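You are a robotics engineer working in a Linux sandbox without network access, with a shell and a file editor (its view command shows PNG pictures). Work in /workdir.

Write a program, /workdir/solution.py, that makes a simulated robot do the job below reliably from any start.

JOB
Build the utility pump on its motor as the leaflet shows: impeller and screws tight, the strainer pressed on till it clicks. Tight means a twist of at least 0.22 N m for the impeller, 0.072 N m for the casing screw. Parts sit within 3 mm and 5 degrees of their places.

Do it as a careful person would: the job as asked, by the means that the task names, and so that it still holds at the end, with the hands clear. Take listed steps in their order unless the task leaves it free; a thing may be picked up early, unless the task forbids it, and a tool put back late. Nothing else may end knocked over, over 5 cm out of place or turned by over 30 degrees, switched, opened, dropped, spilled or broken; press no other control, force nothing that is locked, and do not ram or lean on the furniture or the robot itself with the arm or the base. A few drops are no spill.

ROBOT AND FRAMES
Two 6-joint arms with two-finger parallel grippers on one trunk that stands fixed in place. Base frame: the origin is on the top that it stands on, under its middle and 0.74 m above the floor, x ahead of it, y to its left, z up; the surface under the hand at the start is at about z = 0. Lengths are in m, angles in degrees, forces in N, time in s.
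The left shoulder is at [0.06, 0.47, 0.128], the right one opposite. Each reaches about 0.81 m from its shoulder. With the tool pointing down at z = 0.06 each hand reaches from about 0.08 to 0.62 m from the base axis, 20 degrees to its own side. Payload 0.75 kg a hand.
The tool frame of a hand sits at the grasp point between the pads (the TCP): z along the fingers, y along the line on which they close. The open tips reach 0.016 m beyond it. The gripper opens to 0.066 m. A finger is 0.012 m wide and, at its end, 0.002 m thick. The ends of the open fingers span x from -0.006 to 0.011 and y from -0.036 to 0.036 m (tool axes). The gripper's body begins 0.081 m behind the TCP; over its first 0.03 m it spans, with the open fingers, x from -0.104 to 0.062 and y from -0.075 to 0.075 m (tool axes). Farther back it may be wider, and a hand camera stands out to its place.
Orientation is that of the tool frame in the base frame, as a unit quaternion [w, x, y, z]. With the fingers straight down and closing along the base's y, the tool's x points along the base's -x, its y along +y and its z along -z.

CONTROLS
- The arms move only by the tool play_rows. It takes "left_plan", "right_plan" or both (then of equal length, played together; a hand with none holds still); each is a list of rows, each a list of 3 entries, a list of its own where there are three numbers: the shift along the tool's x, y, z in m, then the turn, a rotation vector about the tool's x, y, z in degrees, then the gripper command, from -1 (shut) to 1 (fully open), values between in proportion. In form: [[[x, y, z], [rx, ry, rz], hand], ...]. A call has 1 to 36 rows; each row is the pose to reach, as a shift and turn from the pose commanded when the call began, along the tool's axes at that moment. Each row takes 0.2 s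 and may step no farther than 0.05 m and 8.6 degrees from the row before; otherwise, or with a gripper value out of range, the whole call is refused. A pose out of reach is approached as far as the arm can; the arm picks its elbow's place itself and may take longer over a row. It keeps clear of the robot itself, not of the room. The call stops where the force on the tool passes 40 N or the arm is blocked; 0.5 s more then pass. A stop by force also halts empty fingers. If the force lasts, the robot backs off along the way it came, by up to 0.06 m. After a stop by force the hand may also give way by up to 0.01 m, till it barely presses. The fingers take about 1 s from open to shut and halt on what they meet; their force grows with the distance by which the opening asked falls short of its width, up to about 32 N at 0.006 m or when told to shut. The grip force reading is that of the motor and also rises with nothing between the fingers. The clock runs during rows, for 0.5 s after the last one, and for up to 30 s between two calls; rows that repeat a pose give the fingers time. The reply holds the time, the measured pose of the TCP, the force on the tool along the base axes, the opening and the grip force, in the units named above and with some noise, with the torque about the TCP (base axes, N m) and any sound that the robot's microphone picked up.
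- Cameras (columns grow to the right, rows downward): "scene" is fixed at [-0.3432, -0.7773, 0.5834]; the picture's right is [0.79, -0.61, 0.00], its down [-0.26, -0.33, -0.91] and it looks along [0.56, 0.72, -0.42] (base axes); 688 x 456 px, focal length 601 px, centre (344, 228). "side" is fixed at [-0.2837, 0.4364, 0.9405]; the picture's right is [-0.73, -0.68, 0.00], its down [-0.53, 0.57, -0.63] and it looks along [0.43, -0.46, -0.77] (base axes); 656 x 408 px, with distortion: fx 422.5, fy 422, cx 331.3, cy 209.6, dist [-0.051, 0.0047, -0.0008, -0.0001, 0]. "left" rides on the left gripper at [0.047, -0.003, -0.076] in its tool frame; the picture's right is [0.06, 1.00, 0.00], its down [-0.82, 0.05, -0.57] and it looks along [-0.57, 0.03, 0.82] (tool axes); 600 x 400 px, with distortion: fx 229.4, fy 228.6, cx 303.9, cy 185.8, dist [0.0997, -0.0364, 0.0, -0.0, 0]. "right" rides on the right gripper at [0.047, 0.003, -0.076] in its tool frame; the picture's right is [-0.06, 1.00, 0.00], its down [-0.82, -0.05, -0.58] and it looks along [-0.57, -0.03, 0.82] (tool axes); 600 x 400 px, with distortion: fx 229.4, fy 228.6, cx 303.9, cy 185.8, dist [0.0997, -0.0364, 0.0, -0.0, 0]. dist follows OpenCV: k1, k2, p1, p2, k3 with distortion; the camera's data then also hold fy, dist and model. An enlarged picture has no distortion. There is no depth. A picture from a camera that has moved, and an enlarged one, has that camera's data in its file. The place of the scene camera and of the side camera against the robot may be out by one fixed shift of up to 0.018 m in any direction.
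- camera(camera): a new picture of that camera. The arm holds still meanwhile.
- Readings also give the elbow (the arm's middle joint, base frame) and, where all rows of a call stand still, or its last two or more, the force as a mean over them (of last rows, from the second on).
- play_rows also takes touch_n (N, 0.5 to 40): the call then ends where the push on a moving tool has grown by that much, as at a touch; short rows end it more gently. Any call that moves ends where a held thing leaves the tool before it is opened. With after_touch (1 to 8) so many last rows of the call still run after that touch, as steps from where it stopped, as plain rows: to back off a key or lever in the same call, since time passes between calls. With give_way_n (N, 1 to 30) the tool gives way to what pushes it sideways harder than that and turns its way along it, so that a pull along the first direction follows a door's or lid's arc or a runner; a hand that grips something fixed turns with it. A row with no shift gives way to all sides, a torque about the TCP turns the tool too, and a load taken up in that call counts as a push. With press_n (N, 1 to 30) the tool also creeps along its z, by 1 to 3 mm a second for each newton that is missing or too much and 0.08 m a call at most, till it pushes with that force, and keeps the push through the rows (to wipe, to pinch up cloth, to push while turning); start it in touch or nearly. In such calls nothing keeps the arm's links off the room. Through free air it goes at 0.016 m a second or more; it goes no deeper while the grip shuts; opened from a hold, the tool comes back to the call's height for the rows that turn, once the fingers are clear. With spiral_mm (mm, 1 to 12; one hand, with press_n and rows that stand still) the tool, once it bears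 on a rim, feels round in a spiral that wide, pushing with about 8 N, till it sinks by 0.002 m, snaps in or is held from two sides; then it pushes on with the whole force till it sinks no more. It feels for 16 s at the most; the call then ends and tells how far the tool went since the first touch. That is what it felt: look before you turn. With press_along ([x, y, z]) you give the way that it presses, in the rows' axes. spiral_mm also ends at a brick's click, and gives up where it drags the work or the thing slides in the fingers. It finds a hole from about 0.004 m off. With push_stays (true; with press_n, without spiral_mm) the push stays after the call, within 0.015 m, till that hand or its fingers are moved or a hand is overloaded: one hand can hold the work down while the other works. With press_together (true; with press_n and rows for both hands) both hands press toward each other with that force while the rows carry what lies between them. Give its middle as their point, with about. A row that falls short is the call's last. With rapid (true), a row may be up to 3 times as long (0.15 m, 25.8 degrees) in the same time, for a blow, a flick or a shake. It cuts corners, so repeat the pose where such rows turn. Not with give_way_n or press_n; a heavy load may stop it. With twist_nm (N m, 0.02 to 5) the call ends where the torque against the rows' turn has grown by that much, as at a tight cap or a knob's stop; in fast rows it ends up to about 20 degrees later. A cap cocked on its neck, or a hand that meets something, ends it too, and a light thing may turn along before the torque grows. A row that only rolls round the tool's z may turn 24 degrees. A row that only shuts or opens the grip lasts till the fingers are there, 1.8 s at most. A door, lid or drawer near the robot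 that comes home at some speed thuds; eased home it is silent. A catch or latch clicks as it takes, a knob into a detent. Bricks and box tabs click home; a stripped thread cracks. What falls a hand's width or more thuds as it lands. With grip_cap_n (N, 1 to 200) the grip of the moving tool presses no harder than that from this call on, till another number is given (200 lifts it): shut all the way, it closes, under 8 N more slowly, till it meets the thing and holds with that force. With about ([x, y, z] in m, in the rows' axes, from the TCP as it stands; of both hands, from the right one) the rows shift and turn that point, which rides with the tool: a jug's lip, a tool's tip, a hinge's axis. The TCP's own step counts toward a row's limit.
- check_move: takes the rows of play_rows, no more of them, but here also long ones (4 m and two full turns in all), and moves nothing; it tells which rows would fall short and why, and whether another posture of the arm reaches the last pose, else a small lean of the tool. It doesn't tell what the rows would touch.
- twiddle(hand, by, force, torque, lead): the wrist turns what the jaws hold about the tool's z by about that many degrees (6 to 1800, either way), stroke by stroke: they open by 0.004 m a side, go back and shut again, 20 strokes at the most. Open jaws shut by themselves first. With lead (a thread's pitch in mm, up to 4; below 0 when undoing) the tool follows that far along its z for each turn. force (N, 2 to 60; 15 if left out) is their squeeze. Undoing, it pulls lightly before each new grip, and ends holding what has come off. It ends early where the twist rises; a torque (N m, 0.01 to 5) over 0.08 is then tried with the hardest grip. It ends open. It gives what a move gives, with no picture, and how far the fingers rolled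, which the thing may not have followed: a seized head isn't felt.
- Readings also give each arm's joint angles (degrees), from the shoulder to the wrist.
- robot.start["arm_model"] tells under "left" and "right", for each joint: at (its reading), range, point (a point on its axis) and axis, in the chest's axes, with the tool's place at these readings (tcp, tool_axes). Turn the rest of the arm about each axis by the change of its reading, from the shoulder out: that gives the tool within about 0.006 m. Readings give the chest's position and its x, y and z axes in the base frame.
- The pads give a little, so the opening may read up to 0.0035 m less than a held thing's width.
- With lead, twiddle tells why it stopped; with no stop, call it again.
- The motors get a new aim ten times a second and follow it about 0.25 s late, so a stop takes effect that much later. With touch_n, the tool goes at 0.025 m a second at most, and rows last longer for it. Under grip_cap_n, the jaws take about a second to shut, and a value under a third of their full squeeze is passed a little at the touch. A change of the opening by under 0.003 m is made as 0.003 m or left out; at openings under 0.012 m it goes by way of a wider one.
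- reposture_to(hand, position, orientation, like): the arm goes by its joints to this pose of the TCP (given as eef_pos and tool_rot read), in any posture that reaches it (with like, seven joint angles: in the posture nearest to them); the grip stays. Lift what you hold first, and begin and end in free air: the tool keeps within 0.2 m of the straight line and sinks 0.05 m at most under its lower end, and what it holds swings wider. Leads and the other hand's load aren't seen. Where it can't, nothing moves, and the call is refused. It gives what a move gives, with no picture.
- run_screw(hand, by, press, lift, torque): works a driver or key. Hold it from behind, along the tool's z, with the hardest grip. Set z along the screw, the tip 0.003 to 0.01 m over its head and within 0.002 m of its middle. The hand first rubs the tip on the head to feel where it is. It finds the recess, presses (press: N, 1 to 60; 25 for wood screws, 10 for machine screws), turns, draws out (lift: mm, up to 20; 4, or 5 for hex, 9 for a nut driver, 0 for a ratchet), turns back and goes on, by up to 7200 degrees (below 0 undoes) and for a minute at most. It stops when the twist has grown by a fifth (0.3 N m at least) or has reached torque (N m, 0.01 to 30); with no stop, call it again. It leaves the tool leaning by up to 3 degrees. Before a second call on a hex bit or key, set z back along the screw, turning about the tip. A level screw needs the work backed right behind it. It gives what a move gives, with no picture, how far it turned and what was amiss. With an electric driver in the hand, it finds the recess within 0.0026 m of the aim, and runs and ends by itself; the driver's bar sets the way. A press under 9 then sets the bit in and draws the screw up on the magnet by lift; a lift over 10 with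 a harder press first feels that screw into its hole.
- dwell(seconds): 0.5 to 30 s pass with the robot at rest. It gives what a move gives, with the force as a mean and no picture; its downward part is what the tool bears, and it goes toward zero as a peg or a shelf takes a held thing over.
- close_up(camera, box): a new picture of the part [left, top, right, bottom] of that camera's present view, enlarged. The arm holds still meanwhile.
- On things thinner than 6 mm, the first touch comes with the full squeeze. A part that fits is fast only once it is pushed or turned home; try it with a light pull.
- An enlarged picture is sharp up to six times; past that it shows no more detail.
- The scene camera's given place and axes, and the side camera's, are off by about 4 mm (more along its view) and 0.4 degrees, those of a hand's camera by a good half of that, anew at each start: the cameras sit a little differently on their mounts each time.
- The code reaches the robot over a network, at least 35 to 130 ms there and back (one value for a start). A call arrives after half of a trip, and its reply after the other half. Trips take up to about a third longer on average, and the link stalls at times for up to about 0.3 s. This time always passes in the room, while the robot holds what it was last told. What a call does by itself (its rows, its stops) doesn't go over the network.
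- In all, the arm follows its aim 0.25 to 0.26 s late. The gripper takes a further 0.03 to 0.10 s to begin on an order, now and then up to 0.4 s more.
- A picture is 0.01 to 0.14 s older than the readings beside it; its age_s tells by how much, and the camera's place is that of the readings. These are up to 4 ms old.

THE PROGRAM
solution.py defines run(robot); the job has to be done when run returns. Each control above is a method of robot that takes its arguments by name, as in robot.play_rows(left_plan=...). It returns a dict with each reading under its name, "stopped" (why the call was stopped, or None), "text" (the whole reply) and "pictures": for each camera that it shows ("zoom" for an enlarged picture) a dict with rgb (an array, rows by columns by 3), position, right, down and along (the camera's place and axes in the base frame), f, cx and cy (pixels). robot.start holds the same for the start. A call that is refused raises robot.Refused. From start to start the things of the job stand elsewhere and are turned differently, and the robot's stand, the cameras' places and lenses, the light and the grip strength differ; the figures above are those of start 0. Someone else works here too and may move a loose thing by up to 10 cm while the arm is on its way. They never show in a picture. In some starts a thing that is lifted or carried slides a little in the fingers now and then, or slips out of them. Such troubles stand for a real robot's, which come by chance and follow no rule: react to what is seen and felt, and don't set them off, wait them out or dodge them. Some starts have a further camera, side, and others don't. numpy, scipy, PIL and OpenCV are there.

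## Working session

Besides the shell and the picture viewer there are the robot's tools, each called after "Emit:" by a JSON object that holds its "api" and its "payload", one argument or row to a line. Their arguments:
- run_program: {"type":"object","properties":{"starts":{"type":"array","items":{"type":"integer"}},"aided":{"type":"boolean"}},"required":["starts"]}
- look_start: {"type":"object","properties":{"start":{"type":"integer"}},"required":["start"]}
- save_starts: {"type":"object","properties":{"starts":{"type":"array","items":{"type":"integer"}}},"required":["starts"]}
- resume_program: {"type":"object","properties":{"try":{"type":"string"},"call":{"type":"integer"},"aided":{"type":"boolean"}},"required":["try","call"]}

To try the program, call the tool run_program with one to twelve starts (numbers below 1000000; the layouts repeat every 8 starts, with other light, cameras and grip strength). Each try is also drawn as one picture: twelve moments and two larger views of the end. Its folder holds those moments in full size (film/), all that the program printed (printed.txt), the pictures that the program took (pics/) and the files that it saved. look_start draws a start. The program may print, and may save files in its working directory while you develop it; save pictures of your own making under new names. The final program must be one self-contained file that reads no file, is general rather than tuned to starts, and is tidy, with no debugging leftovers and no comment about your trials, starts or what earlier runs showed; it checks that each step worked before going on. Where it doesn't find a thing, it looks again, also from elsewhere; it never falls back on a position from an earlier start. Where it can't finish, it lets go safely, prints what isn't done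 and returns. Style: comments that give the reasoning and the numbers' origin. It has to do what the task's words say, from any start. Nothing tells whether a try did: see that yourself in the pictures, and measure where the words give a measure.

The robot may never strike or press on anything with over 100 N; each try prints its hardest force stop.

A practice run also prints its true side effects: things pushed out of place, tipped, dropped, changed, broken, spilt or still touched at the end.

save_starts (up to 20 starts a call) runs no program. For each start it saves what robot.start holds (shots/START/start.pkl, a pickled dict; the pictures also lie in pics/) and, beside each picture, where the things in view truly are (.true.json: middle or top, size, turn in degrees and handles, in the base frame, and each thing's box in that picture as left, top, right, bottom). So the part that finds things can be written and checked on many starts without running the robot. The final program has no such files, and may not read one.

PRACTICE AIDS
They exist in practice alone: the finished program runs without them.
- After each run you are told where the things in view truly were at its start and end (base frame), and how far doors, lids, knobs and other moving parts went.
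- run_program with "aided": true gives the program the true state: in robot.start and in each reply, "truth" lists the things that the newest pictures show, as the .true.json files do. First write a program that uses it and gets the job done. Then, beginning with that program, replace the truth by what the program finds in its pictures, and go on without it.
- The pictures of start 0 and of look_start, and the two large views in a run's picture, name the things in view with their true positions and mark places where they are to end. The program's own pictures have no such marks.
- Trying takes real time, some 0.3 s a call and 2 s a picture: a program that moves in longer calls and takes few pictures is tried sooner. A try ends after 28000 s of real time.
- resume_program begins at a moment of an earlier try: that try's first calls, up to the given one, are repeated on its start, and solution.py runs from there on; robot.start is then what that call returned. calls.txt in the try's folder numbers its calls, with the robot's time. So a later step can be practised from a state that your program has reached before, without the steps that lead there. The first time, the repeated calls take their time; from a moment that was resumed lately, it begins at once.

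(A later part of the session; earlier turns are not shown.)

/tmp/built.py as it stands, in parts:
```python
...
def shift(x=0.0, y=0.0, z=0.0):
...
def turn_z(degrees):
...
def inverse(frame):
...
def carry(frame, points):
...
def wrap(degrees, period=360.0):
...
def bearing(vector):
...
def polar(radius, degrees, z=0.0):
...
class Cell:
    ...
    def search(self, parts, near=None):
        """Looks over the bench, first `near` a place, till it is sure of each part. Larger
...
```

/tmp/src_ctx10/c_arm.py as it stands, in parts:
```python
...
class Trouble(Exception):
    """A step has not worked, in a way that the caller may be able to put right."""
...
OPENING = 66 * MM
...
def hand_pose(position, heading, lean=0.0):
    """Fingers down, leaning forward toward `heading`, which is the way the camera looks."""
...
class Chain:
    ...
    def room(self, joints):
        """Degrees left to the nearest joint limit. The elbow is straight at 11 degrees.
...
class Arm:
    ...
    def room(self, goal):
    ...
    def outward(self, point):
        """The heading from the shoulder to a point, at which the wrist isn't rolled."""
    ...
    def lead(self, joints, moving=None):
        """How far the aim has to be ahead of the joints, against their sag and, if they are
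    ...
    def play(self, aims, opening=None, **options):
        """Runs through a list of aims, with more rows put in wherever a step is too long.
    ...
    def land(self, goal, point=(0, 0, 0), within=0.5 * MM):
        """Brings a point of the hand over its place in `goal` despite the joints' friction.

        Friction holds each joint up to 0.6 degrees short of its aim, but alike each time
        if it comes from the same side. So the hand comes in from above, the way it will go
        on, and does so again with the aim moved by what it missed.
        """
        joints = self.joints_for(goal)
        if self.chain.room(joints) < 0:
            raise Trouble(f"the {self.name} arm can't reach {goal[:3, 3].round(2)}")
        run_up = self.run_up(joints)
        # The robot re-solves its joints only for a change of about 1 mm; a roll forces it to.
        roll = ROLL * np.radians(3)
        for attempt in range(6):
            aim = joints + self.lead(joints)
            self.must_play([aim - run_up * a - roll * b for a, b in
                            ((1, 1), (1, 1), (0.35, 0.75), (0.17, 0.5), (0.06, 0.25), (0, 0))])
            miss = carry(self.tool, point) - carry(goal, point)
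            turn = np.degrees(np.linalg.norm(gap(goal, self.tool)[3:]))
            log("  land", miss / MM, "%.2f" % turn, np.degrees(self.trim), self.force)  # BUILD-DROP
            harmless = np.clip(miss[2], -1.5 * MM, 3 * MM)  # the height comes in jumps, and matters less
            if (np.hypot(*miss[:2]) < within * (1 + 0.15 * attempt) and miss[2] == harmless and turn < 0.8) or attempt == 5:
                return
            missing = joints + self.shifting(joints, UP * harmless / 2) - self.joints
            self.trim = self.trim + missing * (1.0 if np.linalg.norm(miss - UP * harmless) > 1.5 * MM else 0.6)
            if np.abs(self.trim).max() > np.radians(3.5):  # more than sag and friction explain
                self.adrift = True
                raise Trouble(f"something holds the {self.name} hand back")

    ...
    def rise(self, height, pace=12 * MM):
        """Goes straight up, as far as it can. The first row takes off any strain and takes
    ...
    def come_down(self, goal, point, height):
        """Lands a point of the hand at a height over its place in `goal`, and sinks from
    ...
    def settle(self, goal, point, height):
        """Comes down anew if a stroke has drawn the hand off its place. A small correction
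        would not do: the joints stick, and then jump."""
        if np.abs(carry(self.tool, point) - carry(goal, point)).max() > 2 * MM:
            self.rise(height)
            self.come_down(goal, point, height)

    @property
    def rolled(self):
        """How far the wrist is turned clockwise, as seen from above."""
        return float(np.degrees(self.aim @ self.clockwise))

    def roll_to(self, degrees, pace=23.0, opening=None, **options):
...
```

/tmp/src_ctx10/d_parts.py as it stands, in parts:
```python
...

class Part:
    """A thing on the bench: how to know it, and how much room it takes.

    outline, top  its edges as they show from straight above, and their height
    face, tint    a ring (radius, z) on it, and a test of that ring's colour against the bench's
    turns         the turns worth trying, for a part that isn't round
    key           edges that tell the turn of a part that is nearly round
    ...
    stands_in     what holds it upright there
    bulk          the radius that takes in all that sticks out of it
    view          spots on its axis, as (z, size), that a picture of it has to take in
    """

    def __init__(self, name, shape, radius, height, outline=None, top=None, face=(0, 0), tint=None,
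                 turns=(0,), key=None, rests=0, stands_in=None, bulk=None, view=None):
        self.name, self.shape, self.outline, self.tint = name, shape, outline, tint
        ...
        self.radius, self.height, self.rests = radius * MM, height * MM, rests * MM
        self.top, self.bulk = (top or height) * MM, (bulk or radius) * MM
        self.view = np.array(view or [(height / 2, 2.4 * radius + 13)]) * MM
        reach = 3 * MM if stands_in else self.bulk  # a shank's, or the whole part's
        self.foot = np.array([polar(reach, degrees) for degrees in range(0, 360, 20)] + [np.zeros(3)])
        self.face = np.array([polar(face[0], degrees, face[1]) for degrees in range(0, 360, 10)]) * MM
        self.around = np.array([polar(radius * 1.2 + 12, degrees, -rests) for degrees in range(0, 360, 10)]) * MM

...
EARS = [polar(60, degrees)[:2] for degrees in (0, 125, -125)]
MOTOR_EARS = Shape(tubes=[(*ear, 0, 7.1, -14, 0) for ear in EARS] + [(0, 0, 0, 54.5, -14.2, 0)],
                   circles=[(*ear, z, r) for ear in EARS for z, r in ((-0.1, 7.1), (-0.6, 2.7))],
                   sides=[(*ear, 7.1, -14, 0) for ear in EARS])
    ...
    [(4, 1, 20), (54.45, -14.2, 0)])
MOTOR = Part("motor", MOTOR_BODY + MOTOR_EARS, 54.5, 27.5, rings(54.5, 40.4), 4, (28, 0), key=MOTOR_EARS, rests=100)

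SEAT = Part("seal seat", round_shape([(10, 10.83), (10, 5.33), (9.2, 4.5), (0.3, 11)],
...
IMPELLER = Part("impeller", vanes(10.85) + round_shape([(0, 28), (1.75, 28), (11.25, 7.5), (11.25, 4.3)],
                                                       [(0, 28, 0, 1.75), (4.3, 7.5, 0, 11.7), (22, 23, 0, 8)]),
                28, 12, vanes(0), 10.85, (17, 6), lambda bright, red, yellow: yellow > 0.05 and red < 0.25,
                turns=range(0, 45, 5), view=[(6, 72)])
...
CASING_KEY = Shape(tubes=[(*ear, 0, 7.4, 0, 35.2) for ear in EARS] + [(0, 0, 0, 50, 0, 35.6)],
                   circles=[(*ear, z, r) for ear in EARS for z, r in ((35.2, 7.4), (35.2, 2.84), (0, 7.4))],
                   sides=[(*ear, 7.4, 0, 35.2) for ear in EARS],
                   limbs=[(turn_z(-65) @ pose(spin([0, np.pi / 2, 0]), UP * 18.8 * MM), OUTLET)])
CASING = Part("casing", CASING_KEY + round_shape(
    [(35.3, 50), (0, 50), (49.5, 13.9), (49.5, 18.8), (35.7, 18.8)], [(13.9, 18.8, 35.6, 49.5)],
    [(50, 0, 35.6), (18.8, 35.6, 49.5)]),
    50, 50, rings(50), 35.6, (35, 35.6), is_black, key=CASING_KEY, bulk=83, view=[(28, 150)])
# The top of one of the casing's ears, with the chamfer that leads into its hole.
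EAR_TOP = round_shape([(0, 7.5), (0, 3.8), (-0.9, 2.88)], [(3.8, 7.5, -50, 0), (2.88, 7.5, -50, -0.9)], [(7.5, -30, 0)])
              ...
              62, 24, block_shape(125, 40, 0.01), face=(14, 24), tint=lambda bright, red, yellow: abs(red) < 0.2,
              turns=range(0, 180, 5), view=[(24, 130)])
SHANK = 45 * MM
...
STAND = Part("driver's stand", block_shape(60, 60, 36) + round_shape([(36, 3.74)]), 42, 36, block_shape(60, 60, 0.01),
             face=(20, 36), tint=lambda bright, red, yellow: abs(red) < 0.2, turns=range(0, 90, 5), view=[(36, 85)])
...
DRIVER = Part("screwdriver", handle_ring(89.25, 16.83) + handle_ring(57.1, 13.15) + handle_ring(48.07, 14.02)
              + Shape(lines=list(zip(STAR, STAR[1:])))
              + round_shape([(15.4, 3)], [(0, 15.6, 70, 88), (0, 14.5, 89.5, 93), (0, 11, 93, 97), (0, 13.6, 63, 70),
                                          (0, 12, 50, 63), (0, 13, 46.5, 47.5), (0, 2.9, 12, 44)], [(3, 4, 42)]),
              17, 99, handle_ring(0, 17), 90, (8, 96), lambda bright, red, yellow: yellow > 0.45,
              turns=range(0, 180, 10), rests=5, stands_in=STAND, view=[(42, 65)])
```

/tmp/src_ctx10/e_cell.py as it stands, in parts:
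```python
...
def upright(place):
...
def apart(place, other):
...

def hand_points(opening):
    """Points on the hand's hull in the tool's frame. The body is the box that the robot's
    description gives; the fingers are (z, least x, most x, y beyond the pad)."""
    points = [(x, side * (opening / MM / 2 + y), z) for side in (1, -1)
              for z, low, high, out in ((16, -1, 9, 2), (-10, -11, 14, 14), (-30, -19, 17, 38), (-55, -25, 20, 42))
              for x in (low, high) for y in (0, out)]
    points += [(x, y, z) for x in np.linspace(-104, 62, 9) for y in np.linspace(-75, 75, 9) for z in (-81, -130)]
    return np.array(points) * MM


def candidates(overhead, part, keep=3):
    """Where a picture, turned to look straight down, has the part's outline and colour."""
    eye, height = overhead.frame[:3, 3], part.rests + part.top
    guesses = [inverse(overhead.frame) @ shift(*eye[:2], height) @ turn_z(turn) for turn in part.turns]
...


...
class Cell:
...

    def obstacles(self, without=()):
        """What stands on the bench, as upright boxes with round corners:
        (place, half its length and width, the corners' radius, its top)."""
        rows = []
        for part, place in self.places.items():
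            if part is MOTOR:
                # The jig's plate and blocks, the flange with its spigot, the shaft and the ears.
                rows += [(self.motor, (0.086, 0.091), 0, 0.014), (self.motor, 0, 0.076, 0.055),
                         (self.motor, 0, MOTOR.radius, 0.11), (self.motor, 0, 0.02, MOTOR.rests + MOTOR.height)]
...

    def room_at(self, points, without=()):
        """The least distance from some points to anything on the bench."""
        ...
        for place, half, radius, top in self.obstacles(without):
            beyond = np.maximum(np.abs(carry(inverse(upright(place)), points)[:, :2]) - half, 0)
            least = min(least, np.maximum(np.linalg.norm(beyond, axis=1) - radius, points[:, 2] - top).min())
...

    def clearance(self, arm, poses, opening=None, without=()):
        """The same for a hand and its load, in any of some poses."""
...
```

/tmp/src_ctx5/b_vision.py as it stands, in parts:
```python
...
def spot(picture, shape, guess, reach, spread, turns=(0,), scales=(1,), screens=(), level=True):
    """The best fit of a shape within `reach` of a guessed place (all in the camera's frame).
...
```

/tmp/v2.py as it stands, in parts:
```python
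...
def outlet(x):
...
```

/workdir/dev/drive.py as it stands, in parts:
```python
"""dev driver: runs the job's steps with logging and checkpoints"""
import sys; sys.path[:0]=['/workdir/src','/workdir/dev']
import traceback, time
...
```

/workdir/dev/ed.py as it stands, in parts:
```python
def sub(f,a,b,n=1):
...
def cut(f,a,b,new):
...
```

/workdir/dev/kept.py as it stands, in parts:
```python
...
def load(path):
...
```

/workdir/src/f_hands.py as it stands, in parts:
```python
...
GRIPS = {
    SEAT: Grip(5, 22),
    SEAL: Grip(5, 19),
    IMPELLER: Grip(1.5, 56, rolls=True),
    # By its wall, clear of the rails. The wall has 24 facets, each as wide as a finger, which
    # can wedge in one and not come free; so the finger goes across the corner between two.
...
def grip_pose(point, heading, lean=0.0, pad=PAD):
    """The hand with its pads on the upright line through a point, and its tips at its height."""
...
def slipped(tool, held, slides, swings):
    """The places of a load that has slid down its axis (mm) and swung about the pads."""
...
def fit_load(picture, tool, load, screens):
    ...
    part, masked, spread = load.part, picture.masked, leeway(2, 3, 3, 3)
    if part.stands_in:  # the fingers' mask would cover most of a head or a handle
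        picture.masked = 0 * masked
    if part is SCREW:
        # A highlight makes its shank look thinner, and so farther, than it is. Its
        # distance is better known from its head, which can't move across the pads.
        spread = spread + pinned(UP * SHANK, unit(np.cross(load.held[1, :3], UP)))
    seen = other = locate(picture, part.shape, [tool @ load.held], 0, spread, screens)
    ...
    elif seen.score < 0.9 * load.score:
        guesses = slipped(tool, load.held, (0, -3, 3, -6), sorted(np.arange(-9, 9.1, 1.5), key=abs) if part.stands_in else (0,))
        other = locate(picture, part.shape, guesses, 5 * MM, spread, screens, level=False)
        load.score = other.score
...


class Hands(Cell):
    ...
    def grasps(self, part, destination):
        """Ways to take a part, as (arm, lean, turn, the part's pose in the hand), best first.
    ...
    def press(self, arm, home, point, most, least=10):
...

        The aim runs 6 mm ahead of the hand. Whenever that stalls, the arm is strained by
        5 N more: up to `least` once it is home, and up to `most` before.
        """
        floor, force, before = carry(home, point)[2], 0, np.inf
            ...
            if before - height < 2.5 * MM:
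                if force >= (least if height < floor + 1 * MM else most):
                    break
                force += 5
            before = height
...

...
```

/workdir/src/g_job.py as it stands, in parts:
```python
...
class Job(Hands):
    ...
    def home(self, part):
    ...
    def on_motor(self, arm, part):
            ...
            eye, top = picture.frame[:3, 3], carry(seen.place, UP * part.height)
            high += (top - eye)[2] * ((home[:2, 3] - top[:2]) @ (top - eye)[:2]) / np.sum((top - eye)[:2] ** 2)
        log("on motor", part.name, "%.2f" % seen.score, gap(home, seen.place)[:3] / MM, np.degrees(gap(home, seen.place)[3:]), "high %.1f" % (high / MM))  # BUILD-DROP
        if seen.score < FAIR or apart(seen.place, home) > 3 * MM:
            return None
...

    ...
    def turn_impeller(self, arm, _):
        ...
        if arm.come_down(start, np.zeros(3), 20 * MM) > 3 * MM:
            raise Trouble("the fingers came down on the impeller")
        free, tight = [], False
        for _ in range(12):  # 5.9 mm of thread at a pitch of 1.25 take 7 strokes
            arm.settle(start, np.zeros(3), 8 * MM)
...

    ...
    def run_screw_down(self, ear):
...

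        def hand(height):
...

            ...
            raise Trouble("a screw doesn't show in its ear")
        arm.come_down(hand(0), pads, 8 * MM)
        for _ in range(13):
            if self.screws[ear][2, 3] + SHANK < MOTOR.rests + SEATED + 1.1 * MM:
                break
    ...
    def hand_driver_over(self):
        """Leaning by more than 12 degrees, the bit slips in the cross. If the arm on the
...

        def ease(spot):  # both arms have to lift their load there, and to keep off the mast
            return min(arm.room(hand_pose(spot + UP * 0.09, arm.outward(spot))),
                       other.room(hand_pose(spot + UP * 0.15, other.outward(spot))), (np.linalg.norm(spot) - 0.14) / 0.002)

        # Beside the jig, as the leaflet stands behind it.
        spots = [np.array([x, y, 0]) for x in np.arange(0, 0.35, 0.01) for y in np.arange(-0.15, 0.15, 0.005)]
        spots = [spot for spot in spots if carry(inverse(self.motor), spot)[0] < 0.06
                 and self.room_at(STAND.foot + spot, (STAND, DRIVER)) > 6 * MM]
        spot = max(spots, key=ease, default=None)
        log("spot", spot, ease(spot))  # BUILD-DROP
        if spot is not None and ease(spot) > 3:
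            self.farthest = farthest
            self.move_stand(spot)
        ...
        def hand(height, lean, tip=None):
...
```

Emit:
{"api": "run_program", "payload": {
  "starts": [7],
  "aided": true
}}

```text
start 7: the program ran to its end; ended at 14 s after 12 calls; force stops 0; side effects: none; picture: runs/062_start7/film.png
truly, at the start (base frame, m): seal seat middle [0.036, 0.229, 0.005], turned -107.0 degrees; shaft seal middle [-0.038, 0.166, 0.006], turned -94.0 degrees; casing gasket middle [0.231, 0.377, 0.016], turned -128.0 degrees; volute casing middle [0.281, -0.207, 0.025], turned -89.0 degrees; impeller middle [0.257, 0.225, 0.006], turned -76.0 degrees; casing screw middle [0.017, -0.115, 0.029], turned -76.0 degrees; casing screw middle [0.027, -0.154, 0.029], turned -76.0 degrees; casing screw middle [0.037, -0.193, 0.029], turned -76.0 degrees; inlet strainer middle [0.228, -0.396, 0.012], turned -61.0 degrees; leaflet middle [0.476, 0.14, 0.133], turned -79.0 degrees; gasket rest middle [0.231, 0.377, 0.007], turned -128.0 degrees; stubby screwdriver middle [0.05, -0.284, 0.054], turned 83.0 degrees; driver holder middle [0.052, -0.287, 0.018], turned -87.0 degrees
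truly, at the end (base frame, m): seal seat middle [0.036, 0.229, 0.005], turned -107.0 degrees; shaft seal middle [-0.038, 0.166, 0.006], turned -94.0 degrees; casing gasket middle [0.231, 0.377, 0.016], turned -128.0 degrees; volute casing middle [0.281, -0.207, 0.025], turned -89.0 degrees; impeller middle [0.257, 0.225, 0.006], turned -76.0 degrees; casing screw middle [0.017, -0.115, 0.029], turned -76.0 degrees; casing screw middle [0.027, -0.154, 0.029], turned -76.0 degrees; casing screw middle [0.037, -0.193, 0.029], turned -76.0 degrees; inlet strainer middle [0.228, -0.396, 0.012], turned -61.0 degrees; stubby screwdriver middle [0.05, -0.284, 0.054], turned 83.0 degrees; driver holder middle [0.052, -0.287, 0.018], turned -87.0 degrees; screw holder middle [0.027, -0.154, 0.012], turned -76.0 degrees; leaflet middle [0.476, 0.14, 0.133], turned -79.0 degrees; gasket rest middle [0.231, 0.377, 0.007], turned -128.0 degrees
```

View /workdir/runs/062_start7/a.png

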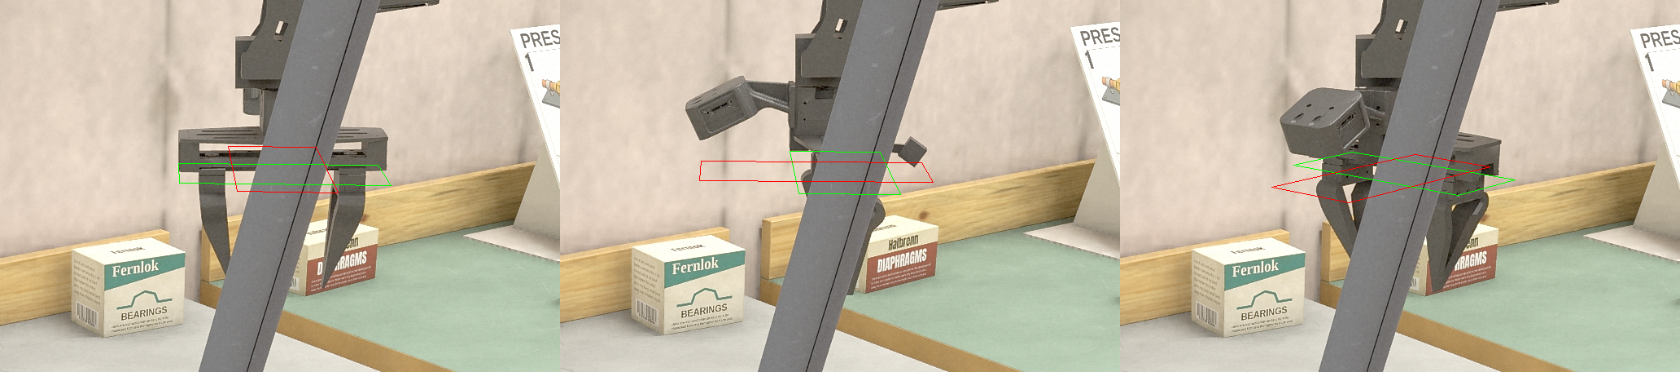

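```bash
cd /workdir; python3 - <<'E'
import glob,re,numpy as np,collections
P=collections.defaultdict(list); H=collections.defaultdict(list)
num=lambda s:[float(x) for x in re.findall(r'-?\d+\.\d*',s)]
for d in sorted(glob.glob('/workdir/runs/05[47]_*')):
    step=0; cur=None; prev=''
    for l in open(d+'/log.txt'):
        m=re.search(r'=== STEP (\d+)',l)
        if m: step=int(m[1])
        if '  push ' in l:
            if 'line up' in prev: cur=[]; P[step].append(cur)
            elif '  push ' not in prev and 'heard' not in prev: cur=None
            if cur is not None: v=num(l.split('push')[1]); cur.append((np.hypot(v[0],v[1]),v[2]))
        if 'on motor' in l and step in (1,2,3): v=num(l.split('on motor')[1]); H[step].append((v[3],v[-1],np.hypot(v[1],v[2])))
        prev=l
for s,v in P.items(): print(s,'first:',' '.join('%.1f'%c[0][0] for c in v),'| second:',' '.join('%.1f'%c[min(1,len(c)-1)][0] for c in v))
for s,v in H.items(): print(s,'direct/corr/apart',' '.join('%.0f/%.0f/%.0f'%x for x in v))
E
```

```text
1 first: 0.3 2.7 0.5 0.4 0.8 0.5 1.2 0.7 0.5 3.7 1.1 0.7 0.7 3.0 1.3 0.9 0.5 0.6 0.9 | second: 0.4 0.5 0.3 0.4 0.6 0.9 0.7 0.7 0.3 2.9 0.5 1.0 0.2 0.2 0.8 0.7 1.2 0.8 0.6
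2 first: 0.5 0.4 0.4 0.7 1.6 0.3 0.9 0.9 1.3 0.6 0.3 0.7 0.5 0.9 0.5 0.6 1.5 0.5 3.5 0.8 | second: 0.5 0.7 0.7 0.5 1.2 0.7 1.2 1.5 1.2 0.8 0.5 0.9 0.9 1.1 0.7 0.9 1.4 0.2 3.2 0.8
5 first: 0.9 0.3 0.3 0.6 0.5 0.2 0.3 0.8 0.7 0.3 0.8 0.7 0.8 0.1 1.1 0.7 1.2 0.6 0.2 0.9 | second: 0.9 0.8 0.2 0.1 0.5 0.4 0.3 0.5 0.9 0.4 0.3 0.2 0.6 0.1 0.6 0.6 0.2 0.4 0.4 0.7
19 first: 1.2 0.3 0.7 0.4 1.0 | second: 1.2 0.1 0.7 0.4 0.3
20 first: 0.6 1.2 1.0 0.9 0.5 0.8 0.3 0.3 | second: 0.4 1.2 1.4 0.6 1.3 0.7 0.1 0.4
1 direct/corr/apart 1/0/0 1/-2/1 1/-1/1 1/-1/1 1/-1/1 1/-1/1 2/-1/1 -1/-2/0 -4/-0/1 1/-2/1 1/0/0 1/-1/1 1/-2/1 0/-1/1 0/-1/1 -4/-0/2 -1/-1/0 2/-1/1 2/-1/1 0/0/0
2 direct/corr/apart -1/-1/0 -1/-1/0 -0/0/0 -1/-1/0 -1/-0/0 -1/-1/0 -1/-2/0 -1/-0/0 -0/-0/1 -1/-1/0 1/2/0 -1/-1/0 -1/-1/0 -1/-0/0 0/0/0 -1/-1/0 -1/-1/0 -2/-1/0 11/-0/4 12/-2/4 12/0/4 12/1/4 12/0/4 12/1/4 -1/-0/0
3 direct/corr/apart 4/4/0 -0/-0/0 4/4/0 0/0/0 4/4/0 -1/-1/0 3/3/0 -1/-1/0 3/3/0 -0/-0/0 4/4/0 -0/-0/0 4/4/0 -0/-0/0 4/5/0 -0/-1/0 4/4/0 0/-0/0 3/3/0 -0/0/0 4/3/0 -0/-0/0 4/3/0 -0/-0/0 4/4/0 -0/-0/0 3/-1/1 4/4/0 -0/-0/0 4/4/0 0/-0/0 4/4/0 0/0/0 4/4/0 0/-0/0 3/2/0 -0/-0/0 4/4/0 -0/-0/0
```

```bash
cd /workdir; python3 - <<'E'
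import sys; sys.path[:0]=['/workdir/dev']
from ed import *
# --- hulls
sub('d_parts.py','''    bulk          the radius that takes in all that sticks out of it
''','''    hull          the posts that take in all of it, if one of its radius and height doesn't
''')
sub('d_parts.py','stands_in=None, bulk=None, view=None','stands_in=None, hull=None, view=None')
sub('d_parts.py','''        self.top, self.bulk = (top or height) * MM, (bulk or radius) * MM
''','''        self.top, self.hull = (top or height) * MM, hull or [post(height, radius)]
''')
sub('d_parts.py','''        reach = 3 * MM if stands_in else self.bulk  # a shank's, or the whole part's
        self.foot = np.array([polar(reach, degrees) for degrees in range(0, 360, 20)] + [np.zeros(3)])
''','''        self.foot = np.array([at[:3, 3] + polar(reach, degrees) for degrees in range(0, 360, 20)
                              for at, _, reach, _ in ([post(0, 3)] if stands_in else self.hull)])  # a shank is thin
''')
sub('d_parts.py','''class Part:
''','''def post(top, radius, at=(0, 0), half=0):
    """An upright box with round corners, as (place, half its straight sides, the corners' radius, its top)."""
    return shift(*np.array(at[:2]) * MM), np.array(half) * MM, radius * MM, top * MM


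class Part:
''')
sub('d_parts.py','''(28, 0), key=MOTOR_EARS, rests=100)
''','''(28, 0), key=MOTOR_EARS, rests=100,
             # The jig's plate and blocks, the flange with its spigot, the shaft and the ears.
             hull=[post(-86, 0, half=(86, 91)), post(-45, 76), post(10, 54.5), post(27.5, 20)]
             + [post(0, 9, ear) for ear in EARS])
''')
sub('d_parts.py','''key=CASING_KEY, bulk=83, view=[(28, 150)])
''','''key=CASING_KEY, view=[(28, 150)],
    # Its body, its neck, its ears with the screws that are to stand in them, and its outlet.
    hull=[post(36, 50), post(50, 19)] + [post(46, 8, ear) for ear in EARS] + [post(33, 16, polar(out, -65)) for out in (56, 73)])
''')
sub('d_parts.py','''              turns=range(0, 180, 5), view=[(24, 130)])''','''              turns=range(0, 180, 5), view=[(24, 130)],
              hull=[post(24, 0, half=(63, 20)), post(53, 10, half=(40, 0))])  # the block, and the screws in it''')
cut('e_cell.py','    def obstacles(self','    def room_at','''    def obstacles(self, without=()):
        """The posts that take in what stands on the bench."""
        things = [(part, self.motor if part is MOTOR else upright(place)) for part, place in self.places.items()]
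        things += [(part, self.motor @ place) for part, place in self.built]
        return [(place @ at, half, radius, place[2, 3] + top)
                for part, place in things if part not in without for at, half, radius, top in part.hull]

''')
sub('e_cell.py','carry(inverse(upright(place)), points)','carry(inverse(place), points)')
cut('e_cell.py','def hand_points','def candidates','''def hand_points(opening):
    """Points on the hand's hull in the tool's frame. The fingers are (z, least x, most x, y
    beyond the pad). The box that the robot's description gives for the body shows in the
    scene camera as a cross: the fingers' rail, a bracket ahead and the camera behind."""
    points = [(x, side * (opening / MM / 2 + y), z) for side in (1, -1)
              for z, low, high, out in ((16, -1, 9, 2), (-10, -11, 14, 14), (-30, -19, 17, 38), (-55, -25, 20, 42))
              for x in (low, high) for y in (0, out)]
    for low, high, half, bottom in ((-38, 38, 75, -81), (-104, -50, 35, -98), (45, 62, 20, -72)):
        points += [(x, y, z) for x in np.linspace(low, high, 5) for y in np.linspace(-half, half, 9) for z in (bottom, -140)]
    return np.array(points) * MM


''')
cut('g_job.py','        def ease(spot):','        spot = max(spots','''        def ease(spot):
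            """Both arms have to lift their load there, and to keep off the mast and the pump."""
            heading = arm.outward(spot) + wrap(bearing(self.stand_home[:3, 0]) - arm.outward(spot), 90)
            grasp = grip_pose(spot + UP * GRIPS[STAND].tips, heading)
            return min(arm.room(shift(z=0.05) @ grasp), other.room(hand_pose(spot + UP * 0.15, other.outward(spot))),
                       (np.linalg.norm(spot) - 0.14) / 0.002, self.clearance(arm, [grasp], OPENING, (STAND, DRIVER)) / MM - 3)

        # Beside the jig, as the leaflet stands behind it.
        spots = [np.array([x, y, 0]) for x in np.arange(0, 0.35, 0.01) for y in np.arange(-0.15, 0.15, 0.005)]
        spots = [spot for spot in spots if carry(inverse(self.motor), spot)[0] < 0.105
                 and self.room_at(STAND.foot + spot, (STAND, DRIVER)) > 6 * MM]
''')
# --- press
sub('f_hands.py','''        5 N more: up to `least` once it is home, and up to `most` before.
''','''        5 N more: up to `least` once it is home, and up to `most` before. If it stalls more
        than 2 mm out of line, it has met a rim, and force would only wedge the part.
''')
sub('f_hands.py','''                if force >= (least if height < floor + 1 * MM else most):
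                    break
''','''                if force == 0 and apart(arm.tool @ shift(*point), home @ shift(*point)) > 2 * MM:
                    break
                if force >= (least if height < floor + 1 * MM else most):
                    break
''')
# --- on_motor
sub('g_job.py','''            high += (top - eye)[2] * ((home[:2, 3] - top[:2]) @ (top - eye)[:2]) / np.sum((top - eye)[:2] ** 2)
''','''            sight = top - eye
            high += max(sight[2] * ((home[:2, 3] - top[:2]) @ sight[:2]) / np.sum(sight[:2] ** 2), -4 * MM)
''')
sub('g_job.py','apart(seen.place, home) > 3 * MM:','apart(seen.place, home) > (6 if on_shaft else 3) * MM:')
# --- fit_load
sub('f_hands.py','''        guesses = slipped(tool, load.held, (0, -3, 3, -6), sorted(np.arange(-9, 9.1, 1.5), key=abs) if part.stands_in else (0,))
''','''        if part.stands_in:
            guesses = slipped(tool, load.held, (0, -3, 3, -6), sorted(np.arange(-9, 9.1, 1.5), key=abs))
        else:
            turns = sorted(range(-20, 21, 5), key=abs) if part in (IMPELLER, CASING) else (0,)
            guesses = [place @ turn_z(turn) for place in slipped(tool, load.held, (0, -3, 3, -6), (0,)) for turn in turns]
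''')
# --- land gain, relax
sub('c_arm.py','''            self.trim = self.trim + missing * (1.0 if np.linalg.norm(miss - UP * harmless) > 1.5 * MM else 0.6)
''','''            # Only the first miss is taken in full; a later one may be a joint that has stuck.
            self.trim = self.trim + missing * (1.0 if attempt == 0 and np.linalg.norm(miss - UP * harmless) > 1.5 * MM else 0.6)
''')
sub('c_arm.py','''            self.rise(height)
            self.come_down(goal, point, height)
''','''            self.rise(height)
            self.come_down(goal, point, height)
            self.relax()

    def relax(self):
        """Takes back the aim's lead against friction, which shaking would turn into a drift."""
        self.play([self.aim - self.lead(self.joints) + self.lead(self.joints, 0.0)])
''')
sub('g_job.py','''        arm.come_down(hand(0), pads, 8 * MM)
''','''        arm.come_down(hand(0), pads, 8 * MM)
        arm.relax()
''')
sub('g_job.py','''            raise Trouble("the fingers came down on the impeller")
''','''            raise Trouble("the fingers came down on the impeller")
        arm.relax()
''')
E
grep -n "bulk" src/*.py; cat > /tmp/t1.py <<'E'
import sys; sys.path[:0]=['/workdir/src','/workdir/dev']
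from drive import *
STATE['file']='/dev/stdout'
c,n,_=pickle.load(open('/workdir/runs/057_start58/ck_s11.pkl','rb'))
c.stand_home=c.places[STAND]=upright(shift(*c.places[DRIVER][:2,3],-0.002)@turn_z(87.9))
def ms(spot):
    there=shift(*spot[:2]-c.stand_home[:2,3])@c.stand_home
    print([(a.name,l,round(t)) for a,l,t,h in c.grasps(STAND,there)])
    c.places[STAND]=there; c.places[DRIVER]=shift(z=.005)@there
    print([(a.name,l,round(t)) for a,l,t,h in c.grasps(STAND,c.stand_home)],[(a.name,l,round(t)) for a,l,t,h in c.grasps(DRIVER,c.farthest)])
c.move_stand=ms; t=time.time(); c.hand_driver_over(); print(time.time()-t)
E
python3 /tmp/t1.py
```

```text
[('right', 0, -12), ('right', 0, 78), ('right', 8, -12), ('right', 0, -102), ('right', 8, 78), ('right', 16, -12), ('right', 8, -102), ('right', 16, 78), ('right', 24, -12), ('right', 0, 168), ('right', 24, 78), ('right', 32, 78), ('right', 32, -12), ('right', 8, 168)]
[('right', 0, 20), ('right', 0, -70), ('right', 8, 20), ('right', 0, 110), ('right', 8, -70), ('right', 16, 20), ('right', 8, 110), ('right', 24, 20), ('right', 16, 110), ('right', 0, -160), ('right', 24, 110), ('right', 32, 110), ('right', 8, -160), ('right', 32, 20)] [('left', 0, -20), ('left', 0, 160)]
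3.667823076248169
```

```bash
cd /workdir; wc -l src/*; cat dev/stub.py; cat dev/drive.py | head -80
```

```text
      0 src/__pycache__
     83 src/a_geom.py
     38 src/a_log.py
    302 src/b_vision.py
    493 src/c_arm.py
    161 src/d_parts.py
    300 src/e_cell.py
    408 src/f_hands.py
    456 src/g_job.py
      7 src/head.txt
   2248 total
import sys; sys.path[:0]=['/workdir/src','/workdir/dev']
from drive import *
def run(robot):
    robot=Spy(robot); c=Job(robot); steps(c)
"""dev driver: runs the job's steps with logging and checkpoints"""
import sys; sys.path[:0]=['/workdir/src','/workdir/dev']
import traceback, time
from g_job import *
from sess import *
def tell(robot,names):
    if not robot.truth: return
    for t in robot.truth:
        if any(n in t['name'] for n in names): log('   TRUTH',t['name'],np.array(t['centre'])*1000,t['yaw'],t['tilt'],t['foot_top_z'])
KEY={1:['seat'],2:['shaft seal'],3:['impeller'],4:['casing gasket'],5:['volute'],8:['casing screw'],11:['casing screw'],12:['driver'],19:['casing screw','driver','volute'],20:['strainer']}
def steps(c,first=0,last=99):
    try:
        for i,(name,step) in enumerate(c.steps()):
            if not first<=i<=last: continue
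            log('=== STEP',i,name,'cpu %.0f'%time.process_time())
            ok=c.attempt(name,step)
            tell(STATE['robot'],KEY.get(i,[]))
            if not ok: print('FAILED step',i); break
            save(c,'s%d'%i)
        c.withdraw()
    except Exception:
        log(traceback.format_exc()); print('CRASH in step',i,traceback.format_exc()[-300:]); return
    log('=== END',ok,'cpu %.0f'%time.process_time())wc: src/__pycache__: Is a directory
```

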